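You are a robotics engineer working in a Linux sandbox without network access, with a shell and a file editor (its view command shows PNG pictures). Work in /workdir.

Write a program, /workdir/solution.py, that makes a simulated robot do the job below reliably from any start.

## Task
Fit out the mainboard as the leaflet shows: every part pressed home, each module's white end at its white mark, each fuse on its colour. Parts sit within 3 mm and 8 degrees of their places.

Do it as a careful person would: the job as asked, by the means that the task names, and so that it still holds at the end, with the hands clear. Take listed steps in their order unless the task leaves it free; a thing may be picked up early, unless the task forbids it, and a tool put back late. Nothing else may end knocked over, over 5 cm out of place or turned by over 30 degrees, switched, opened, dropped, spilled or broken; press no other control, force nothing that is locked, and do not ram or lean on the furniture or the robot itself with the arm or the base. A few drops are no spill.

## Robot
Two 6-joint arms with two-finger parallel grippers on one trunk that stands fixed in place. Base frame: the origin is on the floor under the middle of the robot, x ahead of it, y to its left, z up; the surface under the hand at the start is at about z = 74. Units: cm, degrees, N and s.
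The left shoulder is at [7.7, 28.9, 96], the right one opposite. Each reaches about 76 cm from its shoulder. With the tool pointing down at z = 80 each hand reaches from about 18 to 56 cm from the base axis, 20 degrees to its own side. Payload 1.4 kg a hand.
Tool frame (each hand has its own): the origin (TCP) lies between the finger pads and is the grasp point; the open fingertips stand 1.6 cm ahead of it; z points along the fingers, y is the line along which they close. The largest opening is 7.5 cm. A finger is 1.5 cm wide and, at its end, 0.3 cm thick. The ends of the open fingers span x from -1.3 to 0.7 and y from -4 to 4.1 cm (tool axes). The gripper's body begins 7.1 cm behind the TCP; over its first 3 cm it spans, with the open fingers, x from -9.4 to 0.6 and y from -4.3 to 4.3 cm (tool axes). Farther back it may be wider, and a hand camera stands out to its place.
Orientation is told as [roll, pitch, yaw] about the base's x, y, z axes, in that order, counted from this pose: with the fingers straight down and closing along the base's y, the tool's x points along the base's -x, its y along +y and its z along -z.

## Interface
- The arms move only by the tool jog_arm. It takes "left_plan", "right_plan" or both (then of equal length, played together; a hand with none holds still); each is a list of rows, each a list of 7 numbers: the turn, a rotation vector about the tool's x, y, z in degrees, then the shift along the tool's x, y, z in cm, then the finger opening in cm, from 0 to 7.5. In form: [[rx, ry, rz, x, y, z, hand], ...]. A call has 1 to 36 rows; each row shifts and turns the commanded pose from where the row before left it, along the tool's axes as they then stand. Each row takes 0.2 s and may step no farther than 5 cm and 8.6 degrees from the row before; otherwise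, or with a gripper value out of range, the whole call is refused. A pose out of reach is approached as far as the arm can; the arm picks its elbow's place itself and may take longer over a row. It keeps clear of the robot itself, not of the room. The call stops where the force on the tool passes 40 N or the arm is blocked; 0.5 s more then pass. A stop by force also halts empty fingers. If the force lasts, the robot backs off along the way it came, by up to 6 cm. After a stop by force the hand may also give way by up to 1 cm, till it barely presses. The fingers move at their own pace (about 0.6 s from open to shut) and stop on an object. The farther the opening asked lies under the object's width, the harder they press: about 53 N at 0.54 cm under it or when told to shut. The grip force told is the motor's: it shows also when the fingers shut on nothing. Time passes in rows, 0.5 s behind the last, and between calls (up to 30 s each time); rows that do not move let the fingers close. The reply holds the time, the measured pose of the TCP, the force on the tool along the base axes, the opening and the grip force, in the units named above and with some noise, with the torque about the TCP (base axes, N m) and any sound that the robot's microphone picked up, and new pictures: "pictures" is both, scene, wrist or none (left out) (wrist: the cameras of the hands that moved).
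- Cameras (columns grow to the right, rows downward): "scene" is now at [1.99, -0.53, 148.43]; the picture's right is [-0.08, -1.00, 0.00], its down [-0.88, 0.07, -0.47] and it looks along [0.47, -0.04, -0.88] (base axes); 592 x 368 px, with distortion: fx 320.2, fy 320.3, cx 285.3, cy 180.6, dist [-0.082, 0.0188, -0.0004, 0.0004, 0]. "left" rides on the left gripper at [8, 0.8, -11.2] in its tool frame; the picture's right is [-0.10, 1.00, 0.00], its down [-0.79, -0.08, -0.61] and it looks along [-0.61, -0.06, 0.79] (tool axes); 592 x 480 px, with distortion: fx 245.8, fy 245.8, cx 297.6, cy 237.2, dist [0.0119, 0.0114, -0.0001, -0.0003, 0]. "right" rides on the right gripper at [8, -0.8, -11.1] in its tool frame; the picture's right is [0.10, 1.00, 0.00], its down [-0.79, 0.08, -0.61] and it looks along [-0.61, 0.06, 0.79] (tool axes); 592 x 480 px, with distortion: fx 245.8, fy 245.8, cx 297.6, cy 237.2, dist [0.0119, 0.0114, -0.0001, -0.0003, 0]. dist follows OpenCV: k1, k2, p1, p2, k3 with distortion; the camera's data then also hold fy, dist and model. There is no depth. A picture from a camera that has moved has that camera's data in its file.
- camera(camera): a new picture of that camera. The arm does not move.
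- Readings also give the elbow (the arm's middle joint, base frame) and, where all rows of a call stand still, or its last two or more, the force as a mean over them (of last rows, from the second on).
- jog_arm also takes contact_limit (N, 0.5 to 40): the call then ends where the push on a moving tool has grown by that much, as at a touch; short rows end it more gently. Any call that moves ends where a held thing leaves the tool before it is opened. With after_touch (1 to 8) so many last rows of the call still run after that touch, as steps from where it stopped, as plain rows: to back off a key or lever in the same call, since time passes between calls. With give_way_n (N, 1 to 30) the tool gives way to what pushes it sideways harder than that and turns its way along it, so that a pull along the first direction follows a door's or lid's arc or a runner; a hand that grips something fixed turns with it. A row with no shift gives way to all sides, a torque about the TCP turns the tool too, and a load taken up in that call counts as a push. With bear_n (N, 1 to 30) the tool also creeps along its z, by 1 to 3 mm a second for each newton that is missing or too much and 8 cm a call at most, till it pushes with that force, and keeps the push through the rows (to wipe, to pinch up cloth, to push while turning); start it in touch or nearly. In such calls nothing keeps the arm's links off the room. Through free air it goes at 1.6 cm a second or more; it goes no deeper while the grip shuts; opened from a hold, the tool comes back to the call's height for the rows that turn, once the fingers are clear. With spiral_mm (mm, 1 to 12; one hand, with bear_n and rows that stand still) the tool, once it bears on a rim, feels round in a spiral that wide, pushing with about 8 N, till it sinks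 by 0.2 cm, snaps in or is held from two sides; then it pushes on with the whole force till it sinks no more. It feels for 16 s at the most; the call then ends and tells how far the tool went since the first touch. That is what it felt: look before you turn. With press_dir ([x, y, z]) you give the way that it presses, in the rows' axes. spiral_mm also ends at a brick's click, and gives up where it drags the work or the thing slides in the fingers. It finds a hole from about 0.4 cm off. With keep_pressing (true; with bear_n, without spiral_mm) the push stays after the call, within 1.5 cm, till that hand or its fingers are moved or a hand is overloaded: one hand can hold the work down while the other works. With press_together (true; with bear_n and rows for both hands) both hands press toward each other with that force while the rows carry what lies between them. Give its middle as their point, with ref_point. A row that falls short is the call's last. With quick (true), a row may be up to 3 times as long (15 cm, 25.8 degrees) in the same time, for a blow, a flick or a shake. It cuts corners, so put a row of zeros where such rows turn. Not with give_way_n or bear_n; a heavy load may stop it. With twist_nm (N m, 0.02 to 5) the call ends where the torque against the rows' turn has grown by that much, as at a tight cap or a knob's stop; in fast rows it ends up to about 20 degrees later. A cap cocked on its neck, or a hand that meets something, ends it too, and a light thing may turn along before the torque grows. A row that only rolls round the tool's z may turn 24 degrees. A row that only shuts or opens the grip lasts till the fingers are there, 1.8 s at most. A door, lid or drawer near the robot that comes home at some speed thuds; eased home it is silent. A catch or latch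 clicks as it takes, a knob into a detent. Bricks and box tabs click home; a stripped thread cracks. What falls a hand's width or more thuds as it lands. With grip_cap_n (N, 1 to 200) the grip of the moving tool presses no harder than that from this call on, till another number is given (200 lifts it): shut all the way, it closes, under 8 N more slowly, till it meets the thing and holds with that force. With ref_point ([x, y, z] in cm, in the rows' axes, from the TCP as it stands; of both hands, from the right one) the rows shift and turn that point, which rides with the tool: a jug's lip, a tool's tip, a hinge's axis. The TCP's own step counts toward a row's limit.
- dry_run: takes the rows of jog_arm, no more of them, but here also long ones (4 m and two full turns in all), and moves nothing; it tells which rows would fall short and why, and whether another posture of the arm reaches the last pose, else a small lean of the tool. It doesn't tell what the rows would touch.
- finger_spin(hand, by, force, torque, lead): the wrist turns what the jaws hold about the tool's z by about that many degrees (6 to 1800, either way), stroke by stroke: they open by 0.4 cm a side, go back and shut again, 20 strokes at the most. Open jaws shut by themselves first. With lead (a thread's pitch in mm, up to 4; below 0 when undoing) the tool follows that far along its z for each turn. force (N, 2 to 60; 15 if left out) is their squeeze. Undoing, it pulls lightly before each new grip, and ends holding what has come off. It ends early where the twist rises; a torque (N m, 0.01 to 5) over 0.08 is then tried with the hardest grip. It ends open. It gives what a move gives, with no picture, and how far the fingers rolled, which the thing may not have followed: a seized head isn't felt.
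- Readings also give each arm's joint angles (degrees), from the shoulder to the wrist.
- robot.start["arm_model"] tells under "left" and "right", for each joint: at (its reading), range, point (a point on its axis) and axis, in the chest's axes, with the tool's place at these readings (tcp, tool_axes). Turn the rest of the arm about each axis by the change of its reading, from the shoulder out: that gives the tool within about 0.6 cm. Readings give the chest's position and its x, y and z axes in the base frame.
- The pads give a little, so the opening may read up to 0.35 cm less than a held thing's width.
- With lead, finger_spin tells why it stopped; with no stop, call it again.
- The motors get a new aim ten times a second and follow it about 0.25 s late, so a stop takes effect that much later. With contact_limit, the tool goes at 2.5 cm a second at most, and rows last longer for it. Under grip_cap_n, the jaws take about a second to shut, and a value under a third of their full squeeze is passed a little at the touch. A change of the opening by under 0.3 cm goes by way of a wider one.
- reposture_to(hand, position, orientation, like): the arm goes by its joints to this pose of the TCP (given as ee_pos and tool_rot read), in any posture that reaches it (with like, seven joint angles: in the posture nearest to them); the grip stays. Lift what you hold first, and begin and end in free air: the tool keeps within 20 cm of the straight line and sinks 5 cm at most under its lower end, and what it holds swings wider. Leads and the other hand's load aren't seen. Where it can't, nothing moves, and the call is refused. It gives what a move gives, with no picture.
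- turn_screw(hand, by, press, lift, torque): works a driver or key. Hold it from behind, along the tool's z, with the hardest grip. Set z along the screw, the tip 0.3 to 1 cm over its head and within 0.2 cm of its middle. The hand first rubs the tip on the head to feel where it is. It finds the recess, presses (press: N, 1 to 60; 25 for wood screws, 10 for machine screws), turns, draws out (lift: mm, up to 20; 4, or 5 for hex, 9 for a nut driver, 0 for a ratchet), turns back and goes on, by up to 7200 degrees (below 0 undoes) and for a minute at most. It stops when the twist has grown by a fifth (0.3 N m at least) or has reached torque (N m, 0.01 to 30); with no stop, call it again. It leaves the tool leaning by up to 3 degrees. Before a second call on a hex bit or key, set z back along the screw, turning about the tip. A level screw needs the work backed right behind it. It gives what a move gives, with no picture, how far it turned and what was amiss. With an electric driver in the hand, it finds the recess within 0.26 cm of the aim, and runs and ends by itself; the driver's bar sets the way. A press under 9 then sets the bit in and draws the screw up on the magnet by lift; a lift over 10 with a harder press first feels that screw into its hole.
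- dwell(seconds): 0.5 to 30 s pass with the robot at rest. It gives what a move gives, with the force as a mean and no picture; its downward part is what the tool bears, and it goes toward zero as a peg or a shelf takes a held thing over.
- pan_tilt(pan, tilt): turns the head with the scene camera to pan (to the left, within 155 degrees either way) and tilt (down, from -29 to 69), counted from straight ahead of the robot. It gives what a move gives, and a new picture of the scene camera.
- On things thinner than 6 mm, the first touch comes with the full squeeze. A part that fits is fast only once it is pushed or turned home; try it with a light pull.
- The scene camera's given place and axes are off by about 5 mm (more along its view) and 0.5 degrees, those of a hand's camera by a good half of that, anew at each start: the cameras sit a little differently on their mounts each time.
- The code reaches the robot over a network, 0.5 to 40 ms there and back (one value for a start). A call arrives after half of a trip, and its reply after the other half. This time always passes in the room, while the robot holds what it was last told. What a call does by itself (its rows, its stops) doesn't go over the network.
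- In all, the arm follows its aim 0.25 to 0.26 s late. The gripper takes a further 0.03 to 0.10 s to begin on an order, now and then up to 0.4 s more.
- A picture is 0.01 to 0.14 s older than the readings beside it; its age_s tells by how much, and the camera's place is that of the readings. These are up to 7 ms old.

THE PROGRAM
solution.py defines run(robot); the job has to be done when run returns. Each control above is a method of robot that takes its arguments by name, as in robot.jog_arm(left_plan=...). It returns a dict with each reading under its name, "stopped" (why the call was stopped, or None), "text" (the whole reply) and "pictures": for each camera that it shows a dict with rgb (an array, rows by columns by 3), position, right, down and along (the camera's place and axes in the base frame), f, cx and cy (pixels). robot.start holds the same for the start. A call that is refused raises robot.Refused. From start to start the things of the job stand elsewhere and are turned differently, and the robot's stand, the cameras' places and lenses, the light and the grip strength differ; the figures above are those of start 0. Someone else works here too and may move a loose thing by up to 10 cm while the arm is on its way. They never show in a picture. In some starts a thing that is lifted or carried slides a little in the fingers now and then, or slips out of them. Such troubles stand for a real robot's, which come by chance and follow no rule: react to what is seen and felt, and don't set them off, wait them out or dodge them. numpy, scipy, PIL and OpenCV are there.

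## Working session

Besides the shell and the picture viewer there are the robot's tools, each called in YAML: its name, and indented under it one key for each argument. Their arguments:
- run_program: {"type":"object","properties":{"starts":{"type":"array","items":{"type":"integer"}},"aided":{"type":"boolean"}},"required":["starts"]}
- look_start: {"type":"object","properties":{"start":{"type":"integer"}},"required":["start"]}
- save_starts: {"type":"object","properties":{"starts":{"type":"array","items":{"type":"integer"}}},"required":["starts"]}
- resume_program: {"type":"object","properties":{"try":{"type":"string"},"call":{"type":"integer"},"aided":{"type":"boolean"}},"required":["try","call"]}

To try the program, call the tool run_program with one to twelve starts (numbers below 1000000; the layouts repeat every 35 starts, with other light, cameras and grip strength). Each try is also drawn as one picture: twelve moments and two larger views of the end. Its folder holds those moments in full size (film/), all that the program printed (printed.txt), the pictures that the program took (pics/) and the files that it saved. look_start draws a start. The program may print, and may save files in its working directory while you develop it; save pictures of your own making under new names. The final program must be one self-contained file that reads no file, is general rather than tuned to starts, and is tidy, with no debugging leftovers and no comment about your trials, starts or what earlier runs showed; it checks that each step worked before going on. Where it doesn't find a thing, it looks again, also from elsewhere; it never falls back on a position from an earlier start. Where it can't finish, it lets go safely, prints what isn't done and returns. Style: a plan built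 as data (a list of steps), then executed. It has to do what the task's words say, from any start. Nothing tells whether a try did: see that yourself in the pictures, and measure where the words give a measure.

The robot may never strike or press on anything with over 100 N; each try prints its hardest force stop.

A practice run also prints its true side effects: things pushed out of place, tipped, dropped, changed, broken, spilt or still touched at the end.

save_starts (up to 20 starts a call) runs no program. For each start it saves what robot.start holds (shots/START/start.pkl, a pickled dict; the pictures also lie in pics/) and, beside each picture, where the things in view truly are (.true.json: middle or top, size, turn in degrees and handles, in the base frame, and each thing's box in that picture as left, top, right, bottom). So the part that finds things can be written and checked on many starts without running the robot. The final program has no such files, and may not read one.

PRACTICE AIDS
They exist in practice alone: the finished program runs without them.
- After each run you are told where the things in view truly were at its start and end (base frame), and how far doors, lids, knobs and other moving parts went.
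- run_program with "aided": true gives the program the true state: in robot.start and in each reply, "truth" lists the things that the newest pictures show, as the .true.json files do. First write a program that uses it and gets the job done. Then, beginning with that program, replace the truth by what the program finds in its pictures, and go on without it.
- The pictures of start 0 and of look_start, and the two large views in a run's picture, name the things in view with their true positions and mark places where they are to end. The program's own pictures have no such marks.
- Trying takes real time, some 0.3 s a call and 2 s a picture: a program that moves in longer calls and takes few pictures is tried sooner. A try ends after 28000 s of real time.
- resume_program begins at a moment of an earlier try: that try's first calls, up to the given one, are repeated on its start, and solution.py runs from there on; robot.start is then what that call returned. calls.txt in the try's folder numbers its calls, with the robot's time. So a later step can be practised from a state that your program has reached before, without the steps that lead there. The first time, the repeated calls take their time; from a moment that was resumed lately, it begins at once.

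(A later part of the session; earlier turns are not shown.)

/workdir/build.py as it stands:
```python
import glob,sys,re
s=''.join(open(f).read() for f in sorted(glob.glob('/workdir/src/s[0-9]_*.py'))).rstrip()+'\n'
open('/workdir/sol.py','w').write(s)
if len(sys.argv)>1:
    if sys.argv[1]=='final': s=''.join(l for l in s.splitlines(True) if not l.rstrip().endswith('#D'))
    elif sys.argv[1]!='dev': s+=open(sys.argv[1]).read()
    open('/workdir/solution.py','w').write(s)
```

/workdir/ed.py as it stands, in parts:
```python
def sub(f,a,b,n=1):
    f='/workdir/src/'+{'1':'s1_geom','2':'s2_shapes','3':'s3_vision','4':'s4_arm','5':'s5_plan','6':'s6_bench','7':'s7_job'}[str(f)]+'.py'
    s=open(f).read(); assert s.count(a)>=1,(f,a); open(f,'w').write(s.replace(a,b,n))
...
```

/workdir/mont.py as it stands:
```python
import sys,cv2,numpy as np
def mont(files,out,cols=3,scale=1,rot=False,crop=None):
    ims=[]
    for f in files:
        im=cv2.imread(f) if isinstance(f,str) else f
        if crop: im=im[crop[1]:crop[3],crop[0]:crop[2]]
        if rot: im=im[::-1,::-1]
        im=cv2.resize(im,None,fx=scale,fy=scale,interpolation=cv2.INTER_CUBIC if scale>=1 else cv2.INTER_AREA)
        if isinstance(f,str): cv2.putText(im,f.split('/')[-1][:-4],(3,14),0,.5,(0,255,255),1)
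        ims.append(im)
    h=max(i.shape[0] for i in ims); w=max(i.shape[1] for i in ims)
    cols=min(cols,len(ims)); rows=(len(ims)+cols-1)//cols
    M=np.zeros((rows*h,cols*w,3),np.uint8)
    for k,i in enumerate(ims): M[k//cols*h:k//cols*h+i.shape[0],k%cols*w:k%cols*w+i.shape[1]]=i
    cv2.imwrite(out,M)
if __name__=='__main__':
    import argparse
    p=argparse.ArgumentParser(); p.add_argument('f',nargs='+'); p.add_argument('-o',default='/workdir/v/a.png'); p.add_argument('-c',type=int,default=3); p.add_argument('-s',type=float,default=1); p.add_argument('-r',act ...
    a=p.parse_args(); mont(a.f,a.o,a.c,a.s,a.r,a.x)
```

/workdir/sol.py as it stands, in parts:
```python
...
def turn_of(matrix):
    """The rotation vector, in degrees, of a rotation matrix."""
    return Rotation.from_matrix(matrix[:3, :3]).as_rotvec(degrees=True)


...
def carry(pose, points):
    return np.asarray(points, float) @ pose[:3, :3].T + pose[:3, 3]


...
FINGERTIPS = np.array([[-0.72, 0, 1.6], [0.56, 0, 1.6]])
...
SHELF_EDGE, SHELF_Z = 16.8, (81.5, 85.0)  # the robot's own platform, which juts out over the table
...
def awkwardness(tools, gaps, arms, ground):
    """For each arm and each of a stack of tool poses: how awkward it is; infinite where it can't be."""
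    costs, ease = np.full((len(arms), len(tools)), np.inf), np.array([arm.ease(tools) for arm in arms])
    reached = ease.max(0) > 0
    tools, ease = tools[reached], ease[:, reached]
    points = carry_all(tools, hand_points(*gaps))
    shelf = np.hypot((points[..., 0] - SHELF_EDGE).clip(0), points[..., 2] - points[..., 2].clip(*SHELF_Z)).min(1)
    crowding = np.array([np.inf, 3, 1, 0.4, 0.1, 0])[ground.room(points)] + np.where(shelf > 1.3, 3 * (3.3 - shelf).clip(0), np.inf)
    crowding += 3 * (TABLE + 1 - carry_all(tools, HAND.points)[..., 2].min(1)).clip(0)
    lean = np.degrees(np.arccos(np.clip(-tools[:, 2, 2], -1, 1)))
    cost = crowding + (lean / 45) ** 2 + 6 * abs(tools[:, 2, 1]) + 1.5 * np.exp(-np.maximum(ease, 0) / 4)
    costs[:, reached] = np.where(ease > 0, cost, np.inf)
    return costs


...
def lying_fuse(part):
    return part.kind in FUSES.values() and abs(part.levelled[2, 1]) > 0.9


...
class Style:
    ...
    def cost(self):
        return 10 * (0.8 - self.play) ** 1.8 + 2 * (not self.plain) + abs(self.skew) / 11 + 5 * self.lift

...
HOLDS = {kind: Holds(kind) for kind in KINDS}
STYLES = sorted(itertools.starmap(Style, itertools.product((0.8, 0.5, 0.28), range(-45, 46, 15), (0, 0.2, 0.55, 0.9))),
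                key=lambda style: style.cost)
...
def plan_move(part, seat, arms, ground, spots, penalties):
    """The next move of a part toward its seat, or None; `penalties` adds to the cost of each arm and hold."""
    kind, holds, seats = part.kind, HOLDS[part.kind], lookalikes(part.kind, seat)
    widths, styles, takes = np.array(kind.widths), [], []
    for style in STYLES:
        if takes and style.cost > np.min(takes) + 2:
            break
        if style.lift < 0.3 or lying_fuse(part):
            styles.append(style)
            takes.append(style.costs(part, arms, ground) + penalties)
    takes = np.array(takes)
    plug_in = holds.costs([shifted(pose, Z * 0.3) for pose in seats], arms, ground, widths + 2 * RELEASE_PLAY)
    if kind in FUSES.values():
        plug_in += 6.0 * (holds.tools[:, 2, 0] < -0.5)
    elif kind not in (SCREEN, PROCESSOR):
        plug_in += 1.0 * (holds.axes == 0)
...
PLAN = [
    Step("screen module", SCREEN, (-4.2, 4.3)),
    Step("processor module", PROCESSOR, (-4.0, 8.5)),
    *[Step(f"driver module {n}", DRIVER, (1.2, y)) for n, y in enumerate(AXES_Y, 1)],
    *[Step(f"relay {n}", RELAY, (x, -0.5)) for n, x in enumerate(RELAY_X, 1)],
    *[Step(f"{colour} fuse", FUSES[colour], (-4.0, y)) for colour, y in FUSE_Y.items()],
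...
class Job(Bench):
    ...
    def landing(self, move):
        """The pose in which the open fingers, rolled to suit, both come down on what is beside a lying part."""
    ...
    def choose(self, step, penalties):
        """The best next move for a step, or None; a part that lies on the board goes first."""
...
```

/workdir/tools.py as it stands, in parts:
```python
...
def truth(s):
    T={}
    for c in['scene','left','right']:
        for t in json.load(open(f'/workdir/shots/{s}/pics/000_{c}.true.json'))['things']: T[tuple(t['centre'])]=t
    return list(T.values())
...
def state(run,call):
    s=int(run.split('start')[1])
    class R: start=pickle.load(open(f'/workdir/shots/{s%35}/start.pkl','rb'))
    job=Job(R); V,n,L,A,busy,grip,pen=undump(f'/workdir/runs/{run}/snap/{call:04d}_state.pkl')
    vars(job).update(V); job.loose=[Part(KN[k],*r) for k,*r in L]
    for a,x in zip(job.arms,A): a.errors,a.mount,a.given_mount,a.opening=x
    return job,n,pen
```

```bash
cd /workdir && cat src/s2_shapes.py | cut -c1-200; cat tools.py | head -120; cat sn.py
```

```text
# --------------------------------------------------------------------------------------- shapes

PALETTE = {
    "table": (185, 160, 120), "black": (27, 25, 24), "finger": (48, 45, 42), "grey": (82, 82, 82),
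    "white": (200, 196, 188), "pin": (105, 88, 58), "pcb": (105, 32, 38), "red": (185, 42, 38),
    "yellow": (190, 148, 25), "green": (58, 132, 70), "blue": (34, 62, 138), "sky": (62, 122, 190),
    "purple": (58, 32, 76),
}
PAINT = {name: number for number, name in enumerate(PALETTE)}
COLOURS = np.array(list(PALETTE.values()), float)

CUBE = np.array(list(itertools.product((0, 1), repeat=3)))
CUBE_FACES = [(0, 1, 3, 2), (4, 6, 7, 5), (0, 4, 5, 1), (2, 3, 7, 6), (0, 2, 6, 4), (1, 5, 7, 3)]
CUBE_EDGES = [(a, a | bit) for bit in (4, 2, 1) for a in range(8) if not a & bit]


def box(paint, size, z, at=(0, 0)):
    """A solid of the given length and width, between two heights."""
    low = np.array([at[0] - size[0] / 2, at[1] - size[1] / 2, z[0]])
    return PAINT[paint], low + CUBE * [size[0], size[1], z[1] - z[0]]


def pair(paint, size, z, spacing, at=(0, 0)):
    return [box(paint, size, z, (at[0], at[1] + side * spacing / 2)) for side in (-1, 1)]


class Shape:
    """A rigid thing made of painted six-sided convex solids."""

    def __init__(self, solids, pitch=0.13):
        self.paints = np.array([paint for paint, _ in solids])
        self.corners = np.array([corners for _, corners in solids])
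        self.points = self.corners.reshape(-1, 3)
        self.low, self.high = self.points.min(0), self.points.max(0)
        self.middle, self.radius = (self.low + self.high) / 2, norm(self.high - self.low) / 2
        self.faces = self.corners[:, CUBE_FACES]
        normals = unit(np.cross(self.faces[:, :, 2] - self.faces[:, :, 0], self.faces[:, :, 3] - self.faces[:, :, 1]))
        outward = self.faces.mean(2) - self.corners.mean(1)[:, None]
        self.normals = normals * np.sign((normals * outward).sum(2))[..., None]
        self.offsets = np.einsum("sfk,sck->sfc", self.normals, self.corners).max(2)
        spots, ways = [], []
        for a, b in self.corners[:, CUBE_EDGES].reshape(-1, 2, 3):
            length = norm(b - a)
            if length > 0.09:
                count = max(1, round((length - 0.12) / pitch))
                spots += [a + unit(b - a) * (0.06 + (length - 0.12) * (k + 0.5) / count) for k in range(count)]
                ways += [unit(b - a)] * count
        self.edge_points, self.edge_ways = np.array(spots), np.array(ways)

    def cast(self, eye, rays):
        """How many ray lengths from the eye each ray meets the shape, and on which paint."""
        reach, paint = np.full(len(rays), np.inf), np.zeros(len(rays), int)
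        near = norm(np.cross(unit(rays), self.middle - eye)) < self.radius
        slope = self.normals.transpose(1, 0, 2).astype("f4") @ rays[near].T.astype("f4") + np.float32(1e-12)
        steps = (self.offsets - self.normals @ eye).T[..., None].astype("f4") / slope
        enter = np.where(slope < 0, steps, -np.inf).max(0)
        enter[(enter > np.where(slope > 0, steps, np.inf).min(0)) | (enter < 0)] = np.inf
        reach[near], paint[near] = enter.min(0), self.paints[enter.argmin(0)]
        return reach, paint


# A finger's cross-sections along the tool's z: z, least x, most x, inner y and outer y past half the opening.
FINGER = [(1.6, -0.72, 0.56, 0.0, 0.26), (-1.18, -2.96, 0.63, 0.06, 0.7),
          (-4.0, -5.63, 0.6, 0.27, 1.91), (-6.5, -8.5, 0.6, 0.27, 2.6)]
FINGERTIPS = np.array([[-0.72, 0, 1.6], [0.56, 0, 1.6]])
PALM = Shape([box("finger", (10.6, 15.0), (-11.0, -6.0), (-4.3, 0))], pitch=20)
HAND = Shape([box("finger", (10.0, 9.0), (-11.0, -7.1), (-4.4, 0)), box("finger", (7.0, 7.0), (-19.0, -11.0), (-4.4, 0)),
              box("finger", (2.8, 3.0), (-13.5, -10.3), (8.6, 0)), box("finger", (7.0, 2.0), (-12.8, -11.2), (4.0, 0))], pitch=1.5)
SHELF_EDGE, SHELF_Z = 16.8, (81.5, 85.0)  # the robot's own platform, which juts out over the table


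def fingers(gap, pitch=0.13):
    return Shape([(PAINT["finger"], np.array([[ends[k][1 + i], side * (gap / 2 + ends[k][3 + j]), ends[k][0]]
                                              for i, j, k in CUBE]))
                  for side in (-1, 1) for ends in zip(FINGER, FINGER[1:])], pitch)


# The board's frame lies on the table under its middle: x toward the green sockets, y along their row.
DECK = 1.35
AXES_Y = (8.0, 4.0, 0.0, -4.0, -8.0)
FUSE_Y = {"red": -4.4, "blue": -6.7, "yellow": -9.0}
RELAY_X = (-2.3, -5.6)


def board_solids():
    def strips(length, spacing, at):
        return pair("black", (length, 0.48), (DECK, DECK + 0.78), spacing, at)

    def mark(paint, size, at):
        return box(paint, size, (DECK, DECK + 0.01), at)

    solids = [box("black", (15.55, 22.15), (0, 0.42)), box("pcb", (14.4, 21.0), (DECK - 0.16, DECK)),
              *[box("black", (2.4, 2.4), (0, 0.17), (x, 0)) for x in (-8.8, 8.8)],
              *strips(3.94, 1.55, (-4.0, 8.5)), mark("white", (0.43, 1.22), (-6.5, 8.5)),
              *strips(1.44, 2.2, (-4.2, 4.3)), mark("white", (0.43, 1.22), (-6.0, 4.3))]
    for y in AXES_Y:
        solids += [box("green", (1.23, 2.2), (DECK, DECK + 1.0), (5.55, y)),
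                   *strips(2.24, 1.3, (1.2, y)), mark("white", (0.43, 1.22), (-0.245, y))]
    for x in RELAY_X:
        solids += strips(1.34, 1.2, (x, -0.5))
    for colour, y in FUSE_Y.items():
        solids += [mark(colour, (2.9, 1.6), (-4.0, y)), box("black", (1.94, 0.64), (DECK, DECK + 0.8), (-4.0, y))]
    return solids


BOARD = Shape(board_solids(), pitch=0.3)
RACK_Y, RACK_SEAT = (-3.35, 0.0, 3.35), 0.54
RACK = Shape([box("white", (3.12, 9.85), (0.25, 0.4)), *[box("white", (1.94, 0.64), (0.4, 1.19), (0, y)) for y in RACK_Y],
              *[box("black", (1.55, 0.24), (1.19, 1.2), (0, y)) for y in RACK_Y]], pitch=0.25)


@dataclass(eq=False)
class Kind:
    """A sort of part.  Its frame lies under its middle, at the tips of its pins, and is parallel
    to the board's once it is seated; a module's white end is its -x end."""
    name: str
    shape: Shape
    hue: str          # the paint that gives it away
    keyed: bool       # whether it has a white end that must face the mark
    rim: float        # height of its socket's rim over the table
    depth: float      # how far it sinks into the socket
    grip: tuple       # the point to take between the pads
    widths: tuple     # its size along x and y at that point
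    lowest: tuple     # how far down the fingertips reach when they take it upright, across x and across y

    @property
    def reversal(self):
        """The half turn that swaps its ends."""
        return frame(self.grip, turn(Z * 180)) @ frame(-np.array(self.grip))


def fuse(colour):
    return Kind(f"{colour} fuse", Shape([
        box(colour, (1.89, 0.57), (1.72, 1.92)), box(colour, (1.77, 0.45), (0.65, 1.72)),
        *[box("white", (0.51, 0.08), (0, 0.65), (x, 0)) for x in (-0.46, 0.46)]]),
        colour, False, DECK + 0.8, 0.65, (0, 0, 1.6), (1.9, 0.6), (0.75, 0.75))


SCREEN = Kind("screen module", Shape([
    box("blue", (2.78, 2.79), (0.85, 1.01)), box("black", (1.92, 2.64), (1.01, 1.42), (0.21, 0)),
    box("white", (0.43, 1.15), (1.01, 1.15), (-1.13, 0)), *pair("black", (1.25, 0.25), (0.6, 0.85), 2.2),
    *pair("pin", (1.05, 0.1), (0, 0.6), 2.2)]),
    "blue", True, DECK + 0.8, 0.6, (0, 0, 0.92), (2.8, 2.8), (0.45, 0.7))
PROCESSOR = Kind("processor module", Shape([
    box("blue", (4.4, 1.78), (0.86, 1.02)), box("grey", (1.94, 1.44), (1.02, 1.35), (0.61, 0)),
    box("white", (0.8, 0.83), (1.02, 1.4), (-1.83, 0)), *pair("black", (3.74, 0.25), (0.6, 0.86), 1.52),
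    *pair("pin", (3.6, 0.1), (0, 0.6), 1.52)]),
    "blue", True, DECK + 0.8, 0.6, (0, 0, 0.92), (4.4, 1.78), (0.45, 0.7))
DRIVER = Kind("driver module", Shape([
    box("purple", (2.05, 1.55), (0.91, 1.05)), box("blue", (1.26, 1.27), (1.05, 1.32), (0.23, 0)),
    *[box("blue", (1.26, 0.1), (1.32, 2.31), (0.23, 0.293 * k)) for k in range(-2, 3)],
    box("white", (0.45, 0.96), (1.05, 1.23), (-0.76, 0)), *pair("black", (1.96, 0.23), (0.6, 0.91), 1.27),
    *pair("pin", (1.85, 0.1), (0, 0.6), 1.27)]),
    "blue", True, DECK + 0.8, 0.6, (0.2, 0, 1.65), (1.25, 1.25), (1.55, 1.35))
RELAY = Kind("relay", Shape([box("sky", (1.49, 1.87), (0.64, 2.2)), *pair("pin", (1.0, 0.1), (0, 0.64), 1.2)]),
             "sky", False, DECK + 0.8, 0.62, (0, 0, 1.4), (1.5, 1.9), (0.9, 0.9))
PLUG = Kind("terminal plug", Shape([box("green", (1.25, 2.08), (0.83, 2.0)), box("green", (0.9, 1.83), (0, 0.83))]),
            "green", False, DECK + 1.0, 0.83, (0, 0, 1.45), (1.27, 2.1), (1.05, 1.05))
FUSES = {colour: fuse(colour) for colour in FUSE_Y}
KINDS = [SCREEN, PROCESSOR, DRIVER, RELAY, PLUG, *FUSES.values()]
HUES = [("blue", "sky"), ("green",), ("red",), ("yellow",)]


def resting_poses(shape):
    """The poses, over the origin of a level surface, in which a shape lies firmly; upright first."""
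    volumes = np.prod(shape.corners[:, 7] - shape.corners[:, 0], axis=1)
    weight_centre = volumes @ shape.corners.mean(1) / volumes.sum()
    poses = []
    for plane in np.unique(ConvexHull(shape.points).equations.round(5), axis=0):
        rotation = Rotation.align_vectors([-Z], [plane[:3]])[0].as_matrix()
        points = (shape.points - weight_centre) @ rotation.T
        foot = points[points[:, 2] < points[:, 2].min() + 1e-3, :2]
        if -ConvexHull(foot).equations[:, 2].max() > 0.2 * -points[:, 2].min():
            pose = frame(-(rotation @ shape.middle), rotation)
            poses.append(shifted(pose, -Z * carry(pose, shape.points)[:, 2].min()))
    return sorted(poses, key=lambda pose: -pose[2, 2])


RESTS = {kind: resting_poses(kind.shape) for kind in KINDS}


from sol import *
import pickle,json,time
from mont import mont
from kin import rpy
np.set_printoptions(precision=2,suppress=True,linewidth=200)
def campose(c): return frame(c['position'],squared_up(np.array([c['right'],c['down'],c['along']]).T))
def show(v,shape,pose,others=(),n=230,half=None,R=2,txt=''):
    e=find_edges(v,shape,pose,others,R); c,z=v.project(carry(pose,shape.middle)); h=half or shape.radius*1.4*v.f/z; S=n/2/h
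    M=np.array([[S,0,n/2-S*c[0]],[0,S,n/2-S*c[1]]]); im=cv2.warpAffine(v.rgb,M,(n,n),flags=cv2.INTER_CUBIC); im=((np.clip(im,0,255)/255)**.7*255).astype('u1')[:,:,::-1].copy()
    for u,o,w in zip(v.project(carry(pose,shape.edge_points[e.index]))[0],e.offset,e.weight):
        p=M@[*u,1]; cv2.circle(im,(int(p[0]*8),int(p[1]*8)),6,(0,255,0) if w>0 and abs(o)<.7 else (255,0,255),-1,cv2.LINE_AA,3)
    if v.own_hand: im=im[::-1,::-1].copy()
    cv2.putText(im,txt,(2,13),0,.42,(0,0,0),3); cv2.putText(im,txt,(2,13),0,.42,(255,255,255),1); return im
def truth(s):
    T={}
    for c in['scene','left','right']:
        for t in json.load(open(f'/workdir/shots/{s}/pics/000_{c}.true.json'))['things']: T[tuple(t['centre'])]=t
    return list(T.values())
KN={k.name:k for k in KINDS}; KN['blue relay']=RELAY

SH={}
def undump(f):
    def dec(o):
        if isinstance(o,dict) and 'view' in o:
            v=View.__new__(View); v.rgb=cv2.imdecode(o['rgb'],1).astype('f4')/.8; v.pose,v.f,v.centre,v.size=o['pose'],o['f'],o['centre'],o['size']
            v.own_hand=dec(o['own_hand']); v.covered=np.unpackbits(o['covered']).reshape(v.rgb.shape[:2])>0; return v
        if isinstance(o,dict) and 'shape' in o:
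            if len(o['paints'])==len(BOARD.paints): return BOARD
            k=o['corners'].tobytes()+o['paints'].tobytes()
            if k not in SH: SH[k]=Shape(list(zip(o['paints'],o['corners'])),2)
            return SH[k]
        if isinstance(o,list): return [dec(x) for x in o]
        return o
    return dec(pickle.load(open(f,'rb')))
def bench(run):
    s=int(run.split('start')[1]); import glob
    class R: start=pickle.load(open(f'/workdir/shots/{s%35}/start.pkl','rb'))
    job=Job(R); views,more,job.board,job.extent,job.clutter,A=undump(sorted(glob.glob(f'/workdir/runs/{run}/snap/*survey.pkl'))[0])
    for a,x in zip(job.arms,A): a.errors,a.mount,a.given_mount=x
    return job,views,more
def pic(v): 
    im=np.clip(v.rgb,0,255).astype('u1')[:,:,::-1].copy(); return im[::-1,::-1].copy() if v.own_hand else im
def hmap(job):
    im=cv2.applyColorMap((np.sqrt(job.clutter/16)*255).astype('u1'),cv2.COLORMAP_JET); im[~job.extent]=0; return cv2.resize(im[::-1,::-1],None,fx=3,fy=3,interpolation=cv2.INTER_NEAREST)
def rebal(vs):
    for v in vs: v.balance()
def bench2(run,k=0):
    s=int(run.split('start')[1]); import glob
    class R: start=pickle.load(open(f'/workdir/shots/{s%35}/start.pkl','rb'))
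    job=Job(R); views,_,job.board,job.extent,job.clutter,A,c,r,job.seated,job.rack,L=undump(sorted(glob.glob(f'/workdir/runs/{run}/snap/*survey.pkl'))[k])
    job.loose=[Part(KN[n],p) for n,p in L]; job.inland=job.extent
    for a,x in zip(job.arms,A): a.errors,a.mount,a.given_mount=x
    return job,views,np.array(c),r
def state(run,call):
    s=int(run.split('start')[1])
    class R: start=pickle.load(open(f'/workdir/shots/{s%35}/start.pkl','rb'))
    job=Job(R); V,n,L,A,busy,grip,pen=undump(f'/workdir/runs/{run}/snap/{call:04d}_state.pkl')
    vars(job).update(V); job.loose=[Part(KN[k],*r) for k,*r in L]
    for a,x in zip(job.arms,A): a.errors,a.mount,a.given_mount,a.opening=x
    return job,n,pen
import sys,glob,cv2,numpy as np
from mont import mont
run=sys.argv[1]; ims=[]; size=250
for a in sys.argv[2:]:
    if a.startswith('s='): size=int(a[2:]); continue
    lo,hi=(map(int,a.split('-')) if '-' in a else (int(a),)*2)
    ims+=[f for f in sorted(glob.glob(f'runs/{run}/snap/*.png')) if lo<=int(f.split('/')[-1][:4])<=hi]
mont([cv2.resize(cv2.imread(f),(size,size),interpolation=cv2.INTER_AREA) for f in ims],'v/a.png',1500//size)
```

```bash
cd /workdir && ls runs/034_start36 runs/034_start36/film | head -40; grep -n -i 'reach' runs/034_start36/calls.txt | cut -c1-400 | head; sed -n '190,196p' runs/034_start36/log.txt | cut -c1-600; cat dbg.py | head -70
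```

```text
runs/034_start36:
calls.txt
film
film.png
log.txt
out.txt
pics
printed.txt
snap
solution.py

runs/034_start36/film:
00_0s.png
01_25s.png
02_59s.png
03_77s.png
04_116s.png
05_178s.png
06_230s.png
07_303s.png
08_382s.png
09_454s.png
10_573s.png
11_677s.png
190 camera {'camera': 'left'} t None 0.9s
191 l 7 [ 0.04 -0.64  6.59  1.18 -0.9   5.16] g4.38 {} -> [19.84, 3.23, 77.06] [0.3, 2.2, -26.5] F [-0.2, 0.6, 0.6] g 4.36 0.1 None t 499.1 2.0s []
192 camera {'camera': 'left'} t None 1.0s
193 l 9 [-9.66 -0.31  0.08  0.06 -0.48  1.82] g4.38 {} -> [19.8, 3.03, 76.19] [9.4, 1.7, -27.2] F [0.3, 1.3, 5.0] g 4.35 0.0 None t 501.5 2.0s []
194 reposture_to {'hand': 'left', 'position': [19.8, 3.03, 76.19], 'orientation': [9.4, 1.7, -27.2], 'like': [61.9, 37.7, 0.0, 108.6, 40.4, 96.8, 34.9]} t 502.2 0.6s
195 l 7 [-0.03 -0.   -0.   -2.36  1.79 -3.83] g4.38 {} -> [22.5, 2.68, 80.35] [8.9, 1.4, -27.0] F [-1.8, 1.1, 0.1] g 4.36 0.0 None t 504.1 1.8s []
196 l 6 [ -6.03   0.12 -12.26  -0.27   6.68  -3.41] g7.50 {} -> [25.07, 8.08, 84.67] [15.5, -0.5, -15.5] F [0.8, -0.5, -0.8] g 7.46 0.1 None t 508.2 2.4s []
import numpy as np,pickle,cv2,os,time,sys
np.set_printoptions(precision=2,suppress=True,linewidth=220)
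OUT=None; N=[0]; T0=time.time(); LAST={}; SN=[0]; ON=[False]
def P(*a):
    global OUT
    if not ON[0]: return
    if OUT is None: OUT=open('out.txt','a')
    print(f'[{N[0]}]',*[f'{x:.2f}' if isinstance(x,(float,np.floating)) else x for x in a],file=OUT,flush=True)
class Rec:
    def __init__(s,r):
        s.r=r; s.start=r.start; s.Refused=r.Refused; s.f=open('log.txt','a'); LAST.update(r.start); ON[0]=True; N[0]=0; SN[0]=0
        global OUT; OUT=None
        os.makedirs('snap',exist_ok=True)
    def __getattr__(s,name):
        def call(**k):
            t=time.time(); r=getattr(s.r,name)(**k); N[0]+=1; LAST.update(r)
            h='left' if 'left_plan' in k or k.get('camera')=='left' else 'right'
            extra=[l for l in r['text'].split('\n') if l.split(':')[0] not in r and 'allow a turn' not in l]
            pl=k.get(h+'_plan'); o={a:b for a,b in k.items() if 'plan' not in a and a!='pictures'}
            if name=='jog_arm': print(N[0],h[0],len(pl),np.sum(pl,0)[:6],'g%.2f'%pl[-1][6],o,'->',r[h+'_ee_pos'],r[h+'_tool_rot'],'F',r[h+'_ft_force'],'g',r[h+'_finger_gap'],r[h+'_finger_force'],r['stopped'],'t',r['time'],'%.1fs'%(time.time()-t),extra,file=s.f,flush=True)
            else: print(N[0],name,o,'t',r.get('time'),'%.1fs'%(time.time()-t),file=s.f,flush=True)
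            if name=='jog_arm' and (o or r['stopped'] or extra): P('   call',o,r['stopped'],extra,'F',r[h+'_ft_force'])
            return r
        return call
def snap(G,v,things,txt='',half=None,n=300):
    if not ON[0]: return
    shape,pose=things[0]; c,z=v.project(G['carry'](pose,shape.middle)); h=half or max(shape.radius*1.6,3.0)*v.f/z; S=n/2/h
    M=np.array([[S,0,n/2-S*c[0]],[0,S,n/2-S*c[1]]]); im=cv2.warpAffine(v.rgb,M,(n,n),flags=cv2.INTER_CUBIC); im=((np.clip(im,0,255)/255)**.7*255).astype('u1')[:,:,::-1].copy()
    for i,(shape,pose) in enumerate(things):
        e=G['find_edges'](v,shape,pose,things[:i]+things[i+1:],2)
        for u,o,w in zip(v.project(G['carry'](pose,shape.edge_points[e.index]))[0],e.offset,e.weight):
            p=M@[*u,1]; cv2.circle(im,(int(p[0]*8),int(p[1]*8)),5,(0,255,0) if w>0 and abs(o)<.7 else (255,0,255),-1,cv2.LINE_AA,3)
    if v.own_hand: im=im[::-1,::-1].copy()
    txt=f'{N[0]} {txt}'; cv2.putText(im,txt,(2,13),0,.42,(0,0,0),3); cv2.putText(im,txt,(2,13),0,.42,(255,255,255),1)
    SN[0]+=1; cv2.imwrite(f'snap/{N[0]:04d}_{SN[0]:03d}.png',im)
def dump(name,obj):
    if not ON[0]: return
    def enc(o):
        t=type(o).__name__
        if t=='View': return dict(view=1,rgb=cv2.imencode('.png',np.clip(o.rgb*.8+.5,0,255).astype('u1'))[1],pose=o.pose,f=o.f,centre=o.centre,size=o.size,own_hand=enc(o.own_hand),covered=np.packbits(o.covered))
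        if t=='Shape': return dict(shape=1,paints=o.paints,corners=o.corners)
        if t in('list','tuple'): return [enc(x) for x in o]
        return o
    pickle.dump(enc(obj),open(f'snap/{N[0]:04d}_{name}.pkl','wb'))
def true_near(p):
    T=LAST.get('truth') or []
    if not T: return None
    t=min(T,key=lambda t:np.linalg.norm(np.array(t['centre'])-p)); return t['name'],t['centre'],t['yaw'],t['tilt']
```

look_start:
  start: 1

```text
time: 0.0
left_ee_pos: [29.1, 16.35, 101.36]
left_tool_rot: [-0.5, -0.1, 0.0]
left_ft_force: [1.1, 0.1, 0.1]
left_moment: [0.01, -0.02, 0.0]
left_finger_gap: 7.48
left_finger_force: 0.0
left_joint angles: [26.2, 7.8, 0.0, 88.6, 83.3, 89.6, 26.2]
left_elbow: [11.17, 27.33, 121.99]
right_ee_pos: [26.67, -3.72, 96.28]
right_tool_rot: [-0.7, 0.9, 0.3]
right_ft_force: [-0.2, -1.0, -0.2]
right_moment: [-0.01, 0.0, 0.03]
right_finger_gap: 7.5
right_finger_force: 0.0
right_joint angles: [46.3, 21.3, 0.0, 83.3, 76.5, 89.8, 46.0]
right_elbow: [14.08, -21.49, 120.96]
chest position: [0.0, -0.01, 96.0]
chest axes: [[1.0, 0.0004, 0.0], [-0.0004, 1.0, 0.0], [0.0, 0.0, 1.0]]
head pan, tilt: [6.4, 62.0]
pictures: runs/035_start1/pics/000_scene.png, runs/035_start1/pics/000_right.png, runs/035_start1/pics/000_left.png
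```

View /workdir/runs/035_start1/pics/000_scene.png

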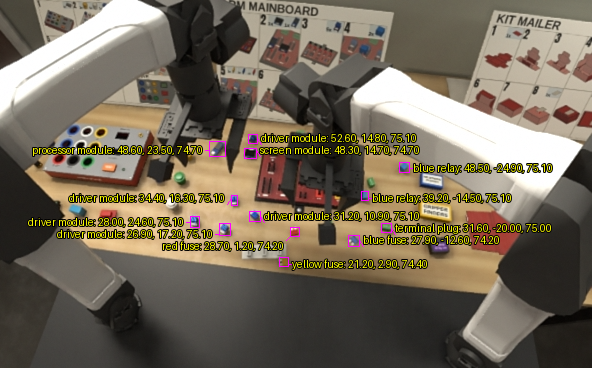

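View /workdir/runs/035_start1/pics/000_right.png

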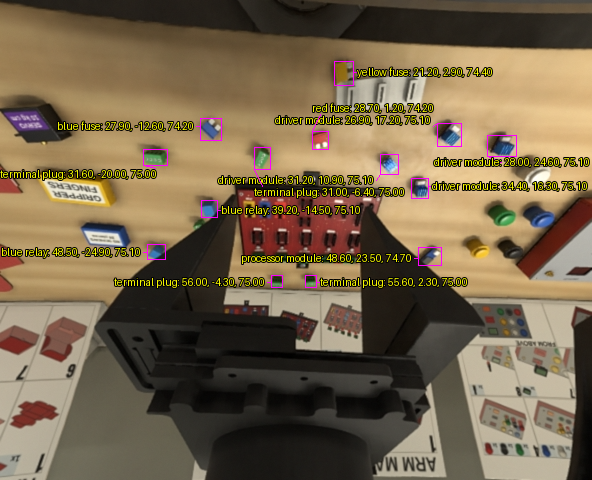

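```bash
cd /workdir && python3 -c "
from tools import *
for t in truth(1): print(t['name'],t['centre'],t.get('yaw'),t.get('tilt'),t.get('size'))
"
```

```text
processor module [48.6, 23.5, 74.7] -113.0 0 [1.8, 4.4, 1.4]
screen module [48.3, 14.7, 74.7] 86.0 0 [2.8, 2.8, 1.4]
driver module [26.9, 17.2, 75.1] -116.0 0 [1.5, 2.1, 2.3]
driver module [28.0, 24.6, 75.1] -88.0 0 [1.5, 2.1, 2.3]
driver module [31.2, 10.9, 75.1] 141.0 0 [1.5, 2.1, 2.3]
driver module [34.4, 16.3, 75.1] -81.0 0 [1.5, 2.1, 2.3]
driver module [52.6, 14.8, 75.1] 156.0 0 [1.5, 2.1, 2.3]
blue relay [39.2, -14.5, 75.1] 7.0 0 [1.9, 1.5, 2.2]
blue relay [48.5, -24.9, 75.1] -44.0 0 [1.9, 1.5, 2.2]
red fuse [28.7, 1.2, 74.2] -162.0 87 [0.6, 1.9, 1.9]
blue fuse [27.9, -12.6, 74.2] -47.0 87 [0.6, 1.9, 1.9]
yellow fuse [21.2, 2.9, 74.4] -2.0 86 [0.6, 1.9, 1.9]
terminal plug [31.0, -6.4, 75.0] -27.0 0 [2.1, 1.3, 2.0]
terminal plug [31.6, -20.0, 75.0] 87.0 0 [2.1, 1.3, 2.0]
terminal plug [56.0, -4.3, 75.0] 84.0 0 [2.1, 1.3, 2.0]
terminal plug [55.6, 2.3, 75.0] 100.0 0 [2.1, 1.3, 2.0]
```

```bash
cd /workdir && cat ed.py; cat t5.py | head -60; cat b5.py | head -50; sed -n '/^class Part/,$p' src/s3_vision.py | head -60; ls runs/034_start36/snap/*state.pkl | head -30
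```

```text
def sub(f,a,b,n=1):
    f='/workdir/src/'+{'1':'s1_geom','2':'s2_shapes','3':'s3_vision','4':'s4_arm','5':'s5_plan','6':'s6_bench','7':'s7_job'}[str(f)]+'.py'
    s=open(f).read(); assert s.count(a)>=1,(f,a); open(f,'w').write(s.replace(a,b,n))
def swap(f,start,end,new):
    f='/workdir/src/'+{'1':'s1_geom','2':'s2_shapes','3':'s3_vision','4':'s4_arm','5':'s5_plan','6':'s6_bench','7':'s7_job'}[str(f)]+'.py'
    s=open(f).read(); i=s.index(start); j=s.index(end,i+1) if end else len(s); open(f,'w').write(s[:i]+new+s[j:])
from tools import *
import sys,collections
from multiprocessing import Pool
def tpart(t):
    k=KN[t['name']]; R=turn(Z*(t['yaw']+90))
    if t['tilt']>45: return Part(k,frame([*t['centre'][:2],74],R)@max(RESTS[k],key=lambda r:r[2,1]))
    return Part(k,frame([*t['centre'][:2],74],R))
BP=pickle.load(open('BP.pkl','rb'))
def one(s):
    class R: start=pickle.load(open(f'shots/{s}/start.pkl','rb'))
    job=Job(R); job.board=board=frame([*BP[s],74])
    job.loose=[tpart(t) for t in truth(s) if t['name'] in KN]; o=f'{s} {board[:2,3].round()} '; t0=time.time()
    job.extent[int((board[0,3]-27)*2):int((board[0,3]+18)*2),int((board[1,3]+62-22)*2):int((board[1,3]+62+25)*2)]=True
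    job.inland=job.extent&(job.PLACES[...,0]>20)
    for st in PLAN:
        k=st.kind; c=[p for p in job.loose if p.kind is k]
        if not c: continue
        p=c[0]; g=job.ground(p); spots=job.free_spots(g); o+=k.name[0]+':'
        for i in range(5):
            m=plan_move(p,board@st.seat,job.arms,g,spots,np.zeros((2,240)))
            if not m: o+='FAIL'+str(p.middle[:2].round()); break
            o+=m.arm.side[0].upper()+'xy'[HOLDS[k].axes[m.hold]]+('' if m.style is STYLES[0] else str(tuple(vars(m.style).values())).replace(' ','')); T=(m.seat if m.stop is None else m.stop)@HOLDS[k].tools[m.hold]
            if m.stop is None: o+='%d'%round(np.degrees(np.arctan2(T[2,0],-T[2,2])))+('' if m.arm.angles(T)[2]>42 else 'e%d'%m.arm.angles(T)[2]); break
            p.pose=m.stop
        o+=' '; job.loose.remove(p); job.seated.append((k.shape,st.seat))
    return o+'%.0fs'%(time.time()-t0)
for o in Pool(2).imap(one,[int(a) for a in sys.argv[1:]] or range(35)): print(o,flush=True)
from tools import *
import glob,sys
from multiprocessing import Pool
def one(a):
    run,k=a; job,views,c,r=bench2(run,k); job.loose=[] if k==0 else job.loose
    region=job.extent&(norm(job.PLACES-c[:2])<r); job.find_rack(views,region); t0=time.time()
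    if job.rack is None: return run+' no rack'
    region&=norm(job.PLACES-job.rack[:2,3])<8
    job.find_parts(views,region,KINDS,k>0); o=f'{run} {k} {time.time()-t0:.0f}s'
    s=int(run.split('start')[1])%35
    for p in job.loose:
        if p.kind in FUSES.values() and job.supports().close_to(p.middle):
            t=[t for t in truth(s) if t['name']==p.kind.name]
            st=[s for s in PLAN if s.kind is p.kind][0]; t0=time.time(); m=job.choose(st,np.zeros((2,240)))
            o+=f"\n   {p.kind.name} q{p.quality:.2f} {p.middle} up {p.pose[2,:3]} floor {p.floor:.2f} true {t and (t[0]['centre'],t[0]['tilt'])}"
            if m:
                T=m.tool; job.landing(m); L=job.landing(m)
                o+=f"\n       {m.arm.side} ax{m.axis} tilt {np.degrees(np.arctan2(T[2,0],-T[2,2])):.0f} {tuple(vars(m.style).values())} cost {m.cost:.1f} tips {carry(L,FINGERTIPS)[:,2].min():.2f} roll {np.degrees(np.arcsin(L[2,1])):.0f} {time.time()-t0:.0f}s"
    return o
A=[(r.split('/')[1],0) for r in sorted(glob.glob('runs/033_*'))]+[('033_start2',1),('033_start2',2),('033_start1',2),('033_start1',3),('033_start22',1)]
for o in Pool(2).imap(one,A): print(o,flush=True)
class Part:
    kind: Kind
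    pose: np.ndarray
    quality: float = 1.0
    awry: bool = False  # whether it may lie otherwise than upright on the table
    floor: float = TABLE  # the height of the surface that most of it lies on
    sightings: int = 0

    @property
    def middle(self):
        return carry(self.pose, self.kind.shape.middle)

    @property
    def levelled(self):
        """Its pose if it stands; else the pose that it would have on its floor if it leant on nothing."""
        return self.pose if self.pose[2, 2] > 0.9 else shifted(at_rest(self.kind, self.pose), Z * (self.floor - TABLE))

    @property
    def thing(self):
        return self.kind.shape, self.pose


def lookalikes(kind, pose):
    """The poses in which a part is as good as in a given one."""
    return [pose] if kind.keyed else [pose, pose @ kind.reversal]


def around(shape, pose, margin):
    """The corners of a box that holds a shape with some margin."""
    return carry(pose, shape.middle + (shape.high - shape.low + 2 * margin) * (CUBE - 0.5))


def judge(view, kind, pose, others=()):
    """From 0 to 1: how well a part at a pose agrees with a view in its edges and in its colours."""
    edges = find_edges(view, kind.shape, pose, others, 2)
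    good = ((edges.weight > 0) & (abs(edges.offset) < 0.8)).sum()
    colours = Patch(view, around(kind.shape, pose, 0.5), 0.01, others, 44).agreement(kind.shape, pose, kind.hue)
    return float(np.sqrt(colours * good / max(len(edges.index), 18)))


def presence(view, part, others):
    """From -1 to 1: whether a view shows a part's colours rather than those of what it would hide."""
    patch = Patch(view, around(*part.thing, 0.3), 0.01, cells=44)
    rays, likeness = patch.rays.reshape(-1, 3), patch.likeness[patch.inner].reshape(-1, len(PAINT))
    without, with_it = (cast(things, view.eye, rays)[1] for things in (others, [*others, part.thing]))
    telling = np.flatnonzero(with_it != PAINT["pin"])
    gains = likeness[telling, with_it[telling]] - likeness[telling, without[telling]]
    return gains.sum() / (abs(gains).sum() + 1e-6)


def attitudes(kind, toppled, leaning=False):
    """Poses over the origin in which a part may be found, on the bare table or leaning on something."""
    if kind in FUSES.values():
        toppled = True
    elif not toppled:
        leaning = False
    rests = RESTS[kind] if toppled else RESTS[kind][:1]
    rests = [rest for rest in rests if kind.keyed or rest[2, 0] + rest[2, 1] > -1e-3]
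    if leaning:
        rests += [frame(rotation=turn(24 * turn(Z * angle)[0])) @ rest for angle in range(0, 360, 60) for rest in rests]
runs/034_start36/snap/0049_state.pkl
runs/034_start36/snap/0053_state.pkl
runs/034_start36/snap/0061_state.pkl
runs/034_start36/snap/0064_state.pkl
runs/034_start36/snap/0067_state.pkl
runs/034_start36/snap/0070_state.pkl
runs/034_start36/snap/0073_state.pkl
runs/034_start36/snap/0083_state.pkl
runs/034_start36/snap/0086_state.pkl
runs/034_start36/snap/0093_state.pkl
runs/034_start36/snap/0096_state.pkl
runs/034_start36/snap/0099_state.pkl
runs/034_start36/snap/0117_state.pkl
runs/034_start36/snap/0128_state.pkl
runs/034_start36/snap/0131_state.pkl
runs/034_start36/snap/0134_state.pkl
runs/034_start36/snap/0154_state.pkl
runs/034_start36/snap/0165_state.pkl
runs/034_start36/snap/0177_state.pkl
runs/034_start36/snap/0188_state.pkl
runs/034_start36/snap/0194_state.pkl
runs/034_start36/snap/0205_state.pkl
runs/034_start36/snap/0208_state.pkl
runs/034_start36/snap/0219_state.pkl
runs/034_start36/snap/0231_state.pkl
runs/034_start36/snap/0235_state.pkl
runs/034_start36/snap/0237_state.pkl
runs/034_start36/snap/0248_state.pkl
runs/034_start36/snap/0260_state.pkl
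runs/034_start36/snap/0264_state.pkl
```

```bash
cd /workdir && cp -r src old/src_ctx10a && python3 - <<'E'
from ed import *
sub(5,"abs(self.skew) / 11 + 5 * self.lift","4.5 * np.sin(np.radians(2 * self.skew)) ** 2 + abs(self.skew) / 60 + 5 * self.lift")
sub(5,"range(-45, 46, 15), (0, 0.2","range(-75, 91, 15), (0, 0.2")
sub(5,"if style.lift < 0.3 or lying_fuse(part):","if style.lift < 0.3 and abs(style.skew) < 50 or lying_fuse(part):")
sub(5,"points[..., 2].clip(*SHELF_Z)).min(1)","points[..., 2].clip(SHELF_Z[0], SHELF_Z[1] + 0.7)).min(1)")
E
python3 build.py && cat > c1.py <<'E'
from tools import *
import sys
run=sys.argv[1]
for c in sys.argv[2:]:
    job,n,pen=state(run,int(c)); st=[s for s in PLAN if s.name==('yellow fuse')][0]
    t0=time.time(); m=job.choose(st,0*pen)
    if not m: print(c,None); continue
    T=m.tool; L=job.landing(m); p=m.part
    print(c,p.middle,'rack',job.rack[:2,3],turn_of(job.rack)[2].round(),m.arm.side,'ax',m.axis,'tilt %.0f'%np.degrees(np.arctan2(T[2,0],-T[2,2])),tuple(vars(m.style).values()),'cost %.1f'%m.cost,'tips %.2f roll %.0f'%(carry(L,FINGERTIPS)[:,2].min(),np.degrees(np.arcsin(L[2,1]))),m.stop is not None and m.stop[:2,3],'%.1fs'%(time.time()-t0))
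E
python3 c1.py 034_start36 49 61 67 70 83 93 99 128 134 165 188 205 219 248
```

```text
49 [22.16  3.66 74.27] rack [23.79  8.29] 10.0 right ax 0 tilt 15 (0.8, -75, 0.9) cost 16.5 tips 74.04 roll 1 [25.25 -2.29] 3.2s
61 [22.07  4.01 74.58] rack [23.9   8.61] 10.0 right ax 0 tilt 21 (0.8, 90, 0.9) cost 17.2 tips 74.39 roll 13 [ 57.58 -25.85] 2.2s
67 [22.    3.87 74.26] rack [23.73  8.36] 10.0 right ax 0 tilt 21 (0.8, 90, 0.9) cost 17.2 tips 74.13 roll 4 [ 57.58 -25.85] 2.2s
70 [22.1   3.27 74.63] rack [23.77  7.76] 10.0 right ax 0 tilt 21 (0.8, -75, 0.9) cost 16.2 tips 74.00 roll 0 [25.25 -2.29] 2.1s
83 [22.13  3.44 74.33] rack [23.72  8.1 ] 10.0 right ax 0 tilt 21 (0.8, -75, 0.9) cost 16.2 tips 74.00 roll 0 [25.25 -2.29] 2.5s
93 [22.21  3.78 74.27] rack [23.9   8.68] 10.0 right ax 0 tilt 21 (0.8, 90, 0.9) cost 17.2 tips 74.38 roll 13 [ 57.58 -25.85] 2.3s
99 [22.08  3.3  74.26] rack [23.77  7.74] 10.0 right ax 0 tilt 21 (0.8, -75, 0.9) cost 16.2 tips 74.00 roll 0 [25.25 -2.29] 2.5s
128 [22.16  4.   74.24] rack [23.91  8.56] 10.0 right ax 0 tilt 21 (0.8, -75, 0.9) cost 18.1 tips 74.13 roll 4 [25.25 -2.29] 2.4s
134 [21.81  4.09 74.29] rack [23.87  8.65] 10.0 right ax 0 tilt 15 (0.8, -75, 0.9) cost 16.9 tips 74.00 roll 0 [25.25 -2.29] 2.2s
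165 [21.8   3.93 74.24] rack [23.93  8.7 ] 10.0 right ax 0 tilt 21 (0.8, -75, 0.9) cost 16.1 tips 74.05 roll 1 [25.25 -2.29] 2.2s
188 [21.01  4.72 74.26] rack [23.49  8.53] 10.0 right ax 0 tilt 27 (0.8, 75, 0.55) cost 14.6 tips 74.06 roll 2 [ 57.58 -25.85] 2.0s
205 [20.93  4.76 74.28] rack [23.5   8.63] 10.0 right ax 0 tilt 21 (0.8, 90, 0.55) cost 14.3 tips 74.01 roll -0 [ 57.58 -25.85] 1.9s
219 [20.66  5.18 74.14] rack [22.95  9.19] 9.0 right ax 0 tilt 21 (0.8, 90, 0.55) cost 14.8 tips 73.98 roll -3 [ 57.58 -25.85] 1.9s
248 [20.84  5.04 74.12] rack [22.98  9.19] 9.0 right ax 0 tilt 21 (0.8, 90, 0.9) cost 15.5 tips 73.88 roll -0 [ 57.58 -25.85] 2.2s
```

```bash
cd /workdir && cat b2.py && time python3 b2.py 2>&1 | cut -c1-220
```

```text
from tools import *
from multiprocessing import Pool
job,n,pen=state('033_start22',105)
job.loose=job.loose[:-1]
def one(a):
    si,ri=a; st=PLAN[si]; k=st.kind; r=RESTS[k][ri]; o=f'{k.name} {r[2,:3].round(2)} '; t0=time.time()
    for yaw,xy in ((0,(35,26)),(100,(36,-6)),(230,(35,26))):
        p=Part(k,frame([*xy,74],turn(Z*yaw))@r,awry=True); g=job.ground(p); spots=job.free_spots(g); o+=' | '
        for i in range(6):
            m=plan_move(p,job.board@st.seat,job.arms,g,spots,np.zeros((2,240)))
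            if not m: o+='FAIL'; break
            tl=lambda T:round(np.degrees(np.arctan2(T[2,0],-T[2,2])))
            o+=m.arm.side[0].upper()+'xy'[m.axis]+('' if m.style.plain else '*')+'%d>%d '%(tl(m.tool),tl((m.seat if m.stop is None else m.stop)@HOLDS[k].tools[m.hold]))
            if m.stop is None: break
            p.pose=m.stop
    return o+' %.0fs'%(time.time()-t0)
A=[(s,i) for s in (0,1,4,7,9,14) for i in range(len(RESTS[PLAN[s].kind]))]
for o in Pool(2).imap(one,A): print(o,flush=True)
screen module [0. 0. 1.]  | Lx0>0  | Ly-24>-24 Lx0>0  | Ly12>12  2s
screen module [0.7  0.   0.71]  | Ly-20>24  | Ry20>-24 Lx6>6  | Ly2>-42 Lx0>0  12s
screen module [-0.7   0.    0.71]  | Ly26>-18  | Ly*4>4 Ly26>-18  | Ly26>-18  7s
screen module [-0.  0. -1.]  | Lx0>0 Lx0>0 Lx0>0 Lx0>0 Lx0>0 Lx0>0  | FAIL | Ly0>0 Ly0>0 Ly0>0 Ly0>0 Ly0>0 Ly0>0  65s
processor module [0. 0. 1.]  | Lx0>0  | Ly-12>-12 Lx0>0  | Ly12>12  2s
processor module [-0.02  0.   -1.  ]  | Ly-1>-1 Ly-1>-1 Ly-1>-1 Ly-1>-1 Ly-1>-1 Ly-1>-1  | Ry*13>13 Ry1>1 Ry1>1 Ry1>1 Ry1>1 Ry1>1  | Ly-5>-5 Ly1>1 Ly1>1 Ly1>1 Ly1>1 Ly1>1  60s
driver module [0. 0. 1.]  | Ly0>0  | Ry-12>-12  | Ly6>6  0s
driver module [ 0.    0.99 -0.11]  | Rx-42>42 Ry-12>-12  | FAIL | Lx-48>36 Ly0>0  14s
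driver module [ 0.   -0.99 -0.11]  | Lx-6>-6 Lx36>-48 Ly0>0  | FAIL | Lx0>0 Lx36>-48 Ly0>0  28s
driver module [-0.99  0.   -0.13]  | Ly1>1 Ly37>-48 Ly6>-6  | FAIL | Ry-43>42 Ry0>-12  21s
driver module [ 0.88  0.   -0.48]  | Ly14>-48 Ly36>-47 Ry-43>42 Ry0>-12  | Ly-32>30 Ly-48>35 Ry-43>42 Ry0>-12  | Ly-38>24 Ly-48>35 Ry-43>42 Ry0>-12  66s
driver module [-0.  0. -1.]  | Ly0>0 Ly36>-47 Ry-43>42 Ry0>-12  | Ly-36>35 Ry-43>42 Ry0>-12  | Ly-48>35 Ry-43>42 Ry0>-12  47s
relay [0. 0. 1.]  | Ly0>0  | Ly-12>-12  | Ly0>0  0s
relay [1. 0. 0.]  | Ly-48>42 Ly6>6  | Ry24>24 Ry-48>42 Ry-6>-6  | Ly0>0 Ry-48>42 Ry-6>-6  37s
relay [0. 1. 0.]  | Lx6>6 Lx42>-48  | FAIL | Lx-48>42 Ly-6>-6  23s
relay [ 0. -1.  0.]  | Lx-6>-6 Lx42>-48  | FAIL | Lx6>6 Lx42>-48  29s
relay [-1.  0.  0.]  | Ly0>0 Ry-48>42 Ry-6>-6  | FAIL | Ly-48>42 Ly6>6  21s
relay [-0.  0. -1.]  | Lx0>0 Lx42>-48 Rx-48>42 Ry-6>-6  | Ly*0>0 Lx42>-48 Rx-48>42 Ry-6>-6  | Lx0>0 Lx42>-48 Rx-48>42 Ry-6>-6  66s
red fuse [1.   0.   0.06]  | Ly3>3 Ry-45>36 Rx-48>33 Rx39>-48  | Ly-39>42 Rx-48>33 Rx39>-48  | Ry-45>36 Rx-48>33 Rx39>-48  40s
red fuse [0.   1.   0.06]  | Lx-3>-3 Lx39>-48  | Rx*-39>-39 Rx39>-48  | Lx-3>-3 Lx3>3 Lx39>-48  6s
red fuse [ 0.   -1.    0.06]  | Lx-9>-9 Lx39>-48  | Lx*3>3 Lx39>-48  | Lx3>3 Lx39>-48  5s
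red fuse [-1.    0.    0.06]  | Ly-45>36 Rx-48>33 Rx39>-48  | FAIL | Ly3>3 Ry-45>36 Rx-48>33 Rx39>-48  25s
red fuse [-0.  0. -1.]  | Rx-42>39 Rx-3>-3 Rx39>-48  | Ry24>24 Rx-48>33 Rx39>-48  | Ly0>0 Rx-48>33 Rx39>-48  29s
terminal plug [0. 0. 1.]  | Ly-6>-6  | Ly-36>-36  | Ly-6>-6  0s
terminal plug [1. 0. 0.]  | Ly0>0 Ly-48>42 Ly-6>-6  | Ry24>24 Ry42>-48  | Ly6>6 Ly42>-48  45s
terminal plug [0. 1. 0.]  | Lx6>6 Lx42>-48  | FAIL | Lx-48>42  23s
terminal plug [ 0. -1.  0.]  | Lx0>0 Lx-48>42  | FAIL | Lx6>6 Lx42>-48  27s
terminal plug [-1.  0.  0.]  | Ly6>6 Ly42>-48  | FAIL | Ly-48>42 Ly-6>-6  21s
terminal plug [-0.  0. -1.]  | Lx0>0 Lx42>-48 Rx-48>42 Ry-18>-18  | Ry-48>42 Ry0>0 Ry42>-48  | Ry-48>42 Ry0>0 Ry42>-48  67s
real	7m9.339s
user	10m41.603s
sys	2m9.986s
```

```bash
cd /workdir && python3 build.py dev && head -30 solution.py | cut -c1-160 && cat st.py
```

```text
"""Fit out the mainboard as its leaflet shows.

The hand cameras find the board and the loose parts by matching box models to the pictures, and
the board doubles as the target on which the arms' joint errors are measured.  Each part is picked
up, set down and gripped anew if no single grip serves both the table and the socket, lined up over
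its socket by sight, pressed home and checked.  Lengths are in cm; poses are 4 x 4 matrices.
"""
import itertools
from contextlib import suppress
from dataclasses import dataclass
from functools import cached_property, lru_cache

import cv2
import numpy as np
from scipy.linalg import block_diag
from scipy.ndimage import gaussian_filter, maximum_filter1d
from scipy.optimize import least_squares
from scipy.spatial import ConvexHull
from scipy.spatial.transform import Rotation
from scipy.special import expit
import sys; sys.path.insert(0, '/workdir'); from dbg import P, Rec, snap, dump, true_near, LAST; G = globals()  #D

# ------------------------------------------------------------------------------------- geometry

X, Y, Z = np.eye(3)
TOOL_DOWN = np.diag([-1.0, 1.0, -1.0])
TABLE = 74.0


def turn(vector):
import sys,glob,re
for d in sorted(glob.glob(f'/workdir/runs/{sys.argv[1]}_start*'),key=lambda d:int(d.split('start')[1])):
    L=open(d+'/out.txt').read().split('\n')
    T=[l for l in L if '!!!!!' in l]
    print(d.split('/')[-1],'calls',L[-2].split()[0],'moves',sum('=====' in l for l in L),'pecks',sum('gauge off' in l for l in L),'pushes',sum('PUSHED' in l for l in L),'inspections',sum('seated?' in l for l in L),'troubles',len(T))
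    for l in T[:int(sys.argv[2]) if len(sys.argv)>2 else 6]: print('    ',l[:150].replace('!!!!! ',''))
```

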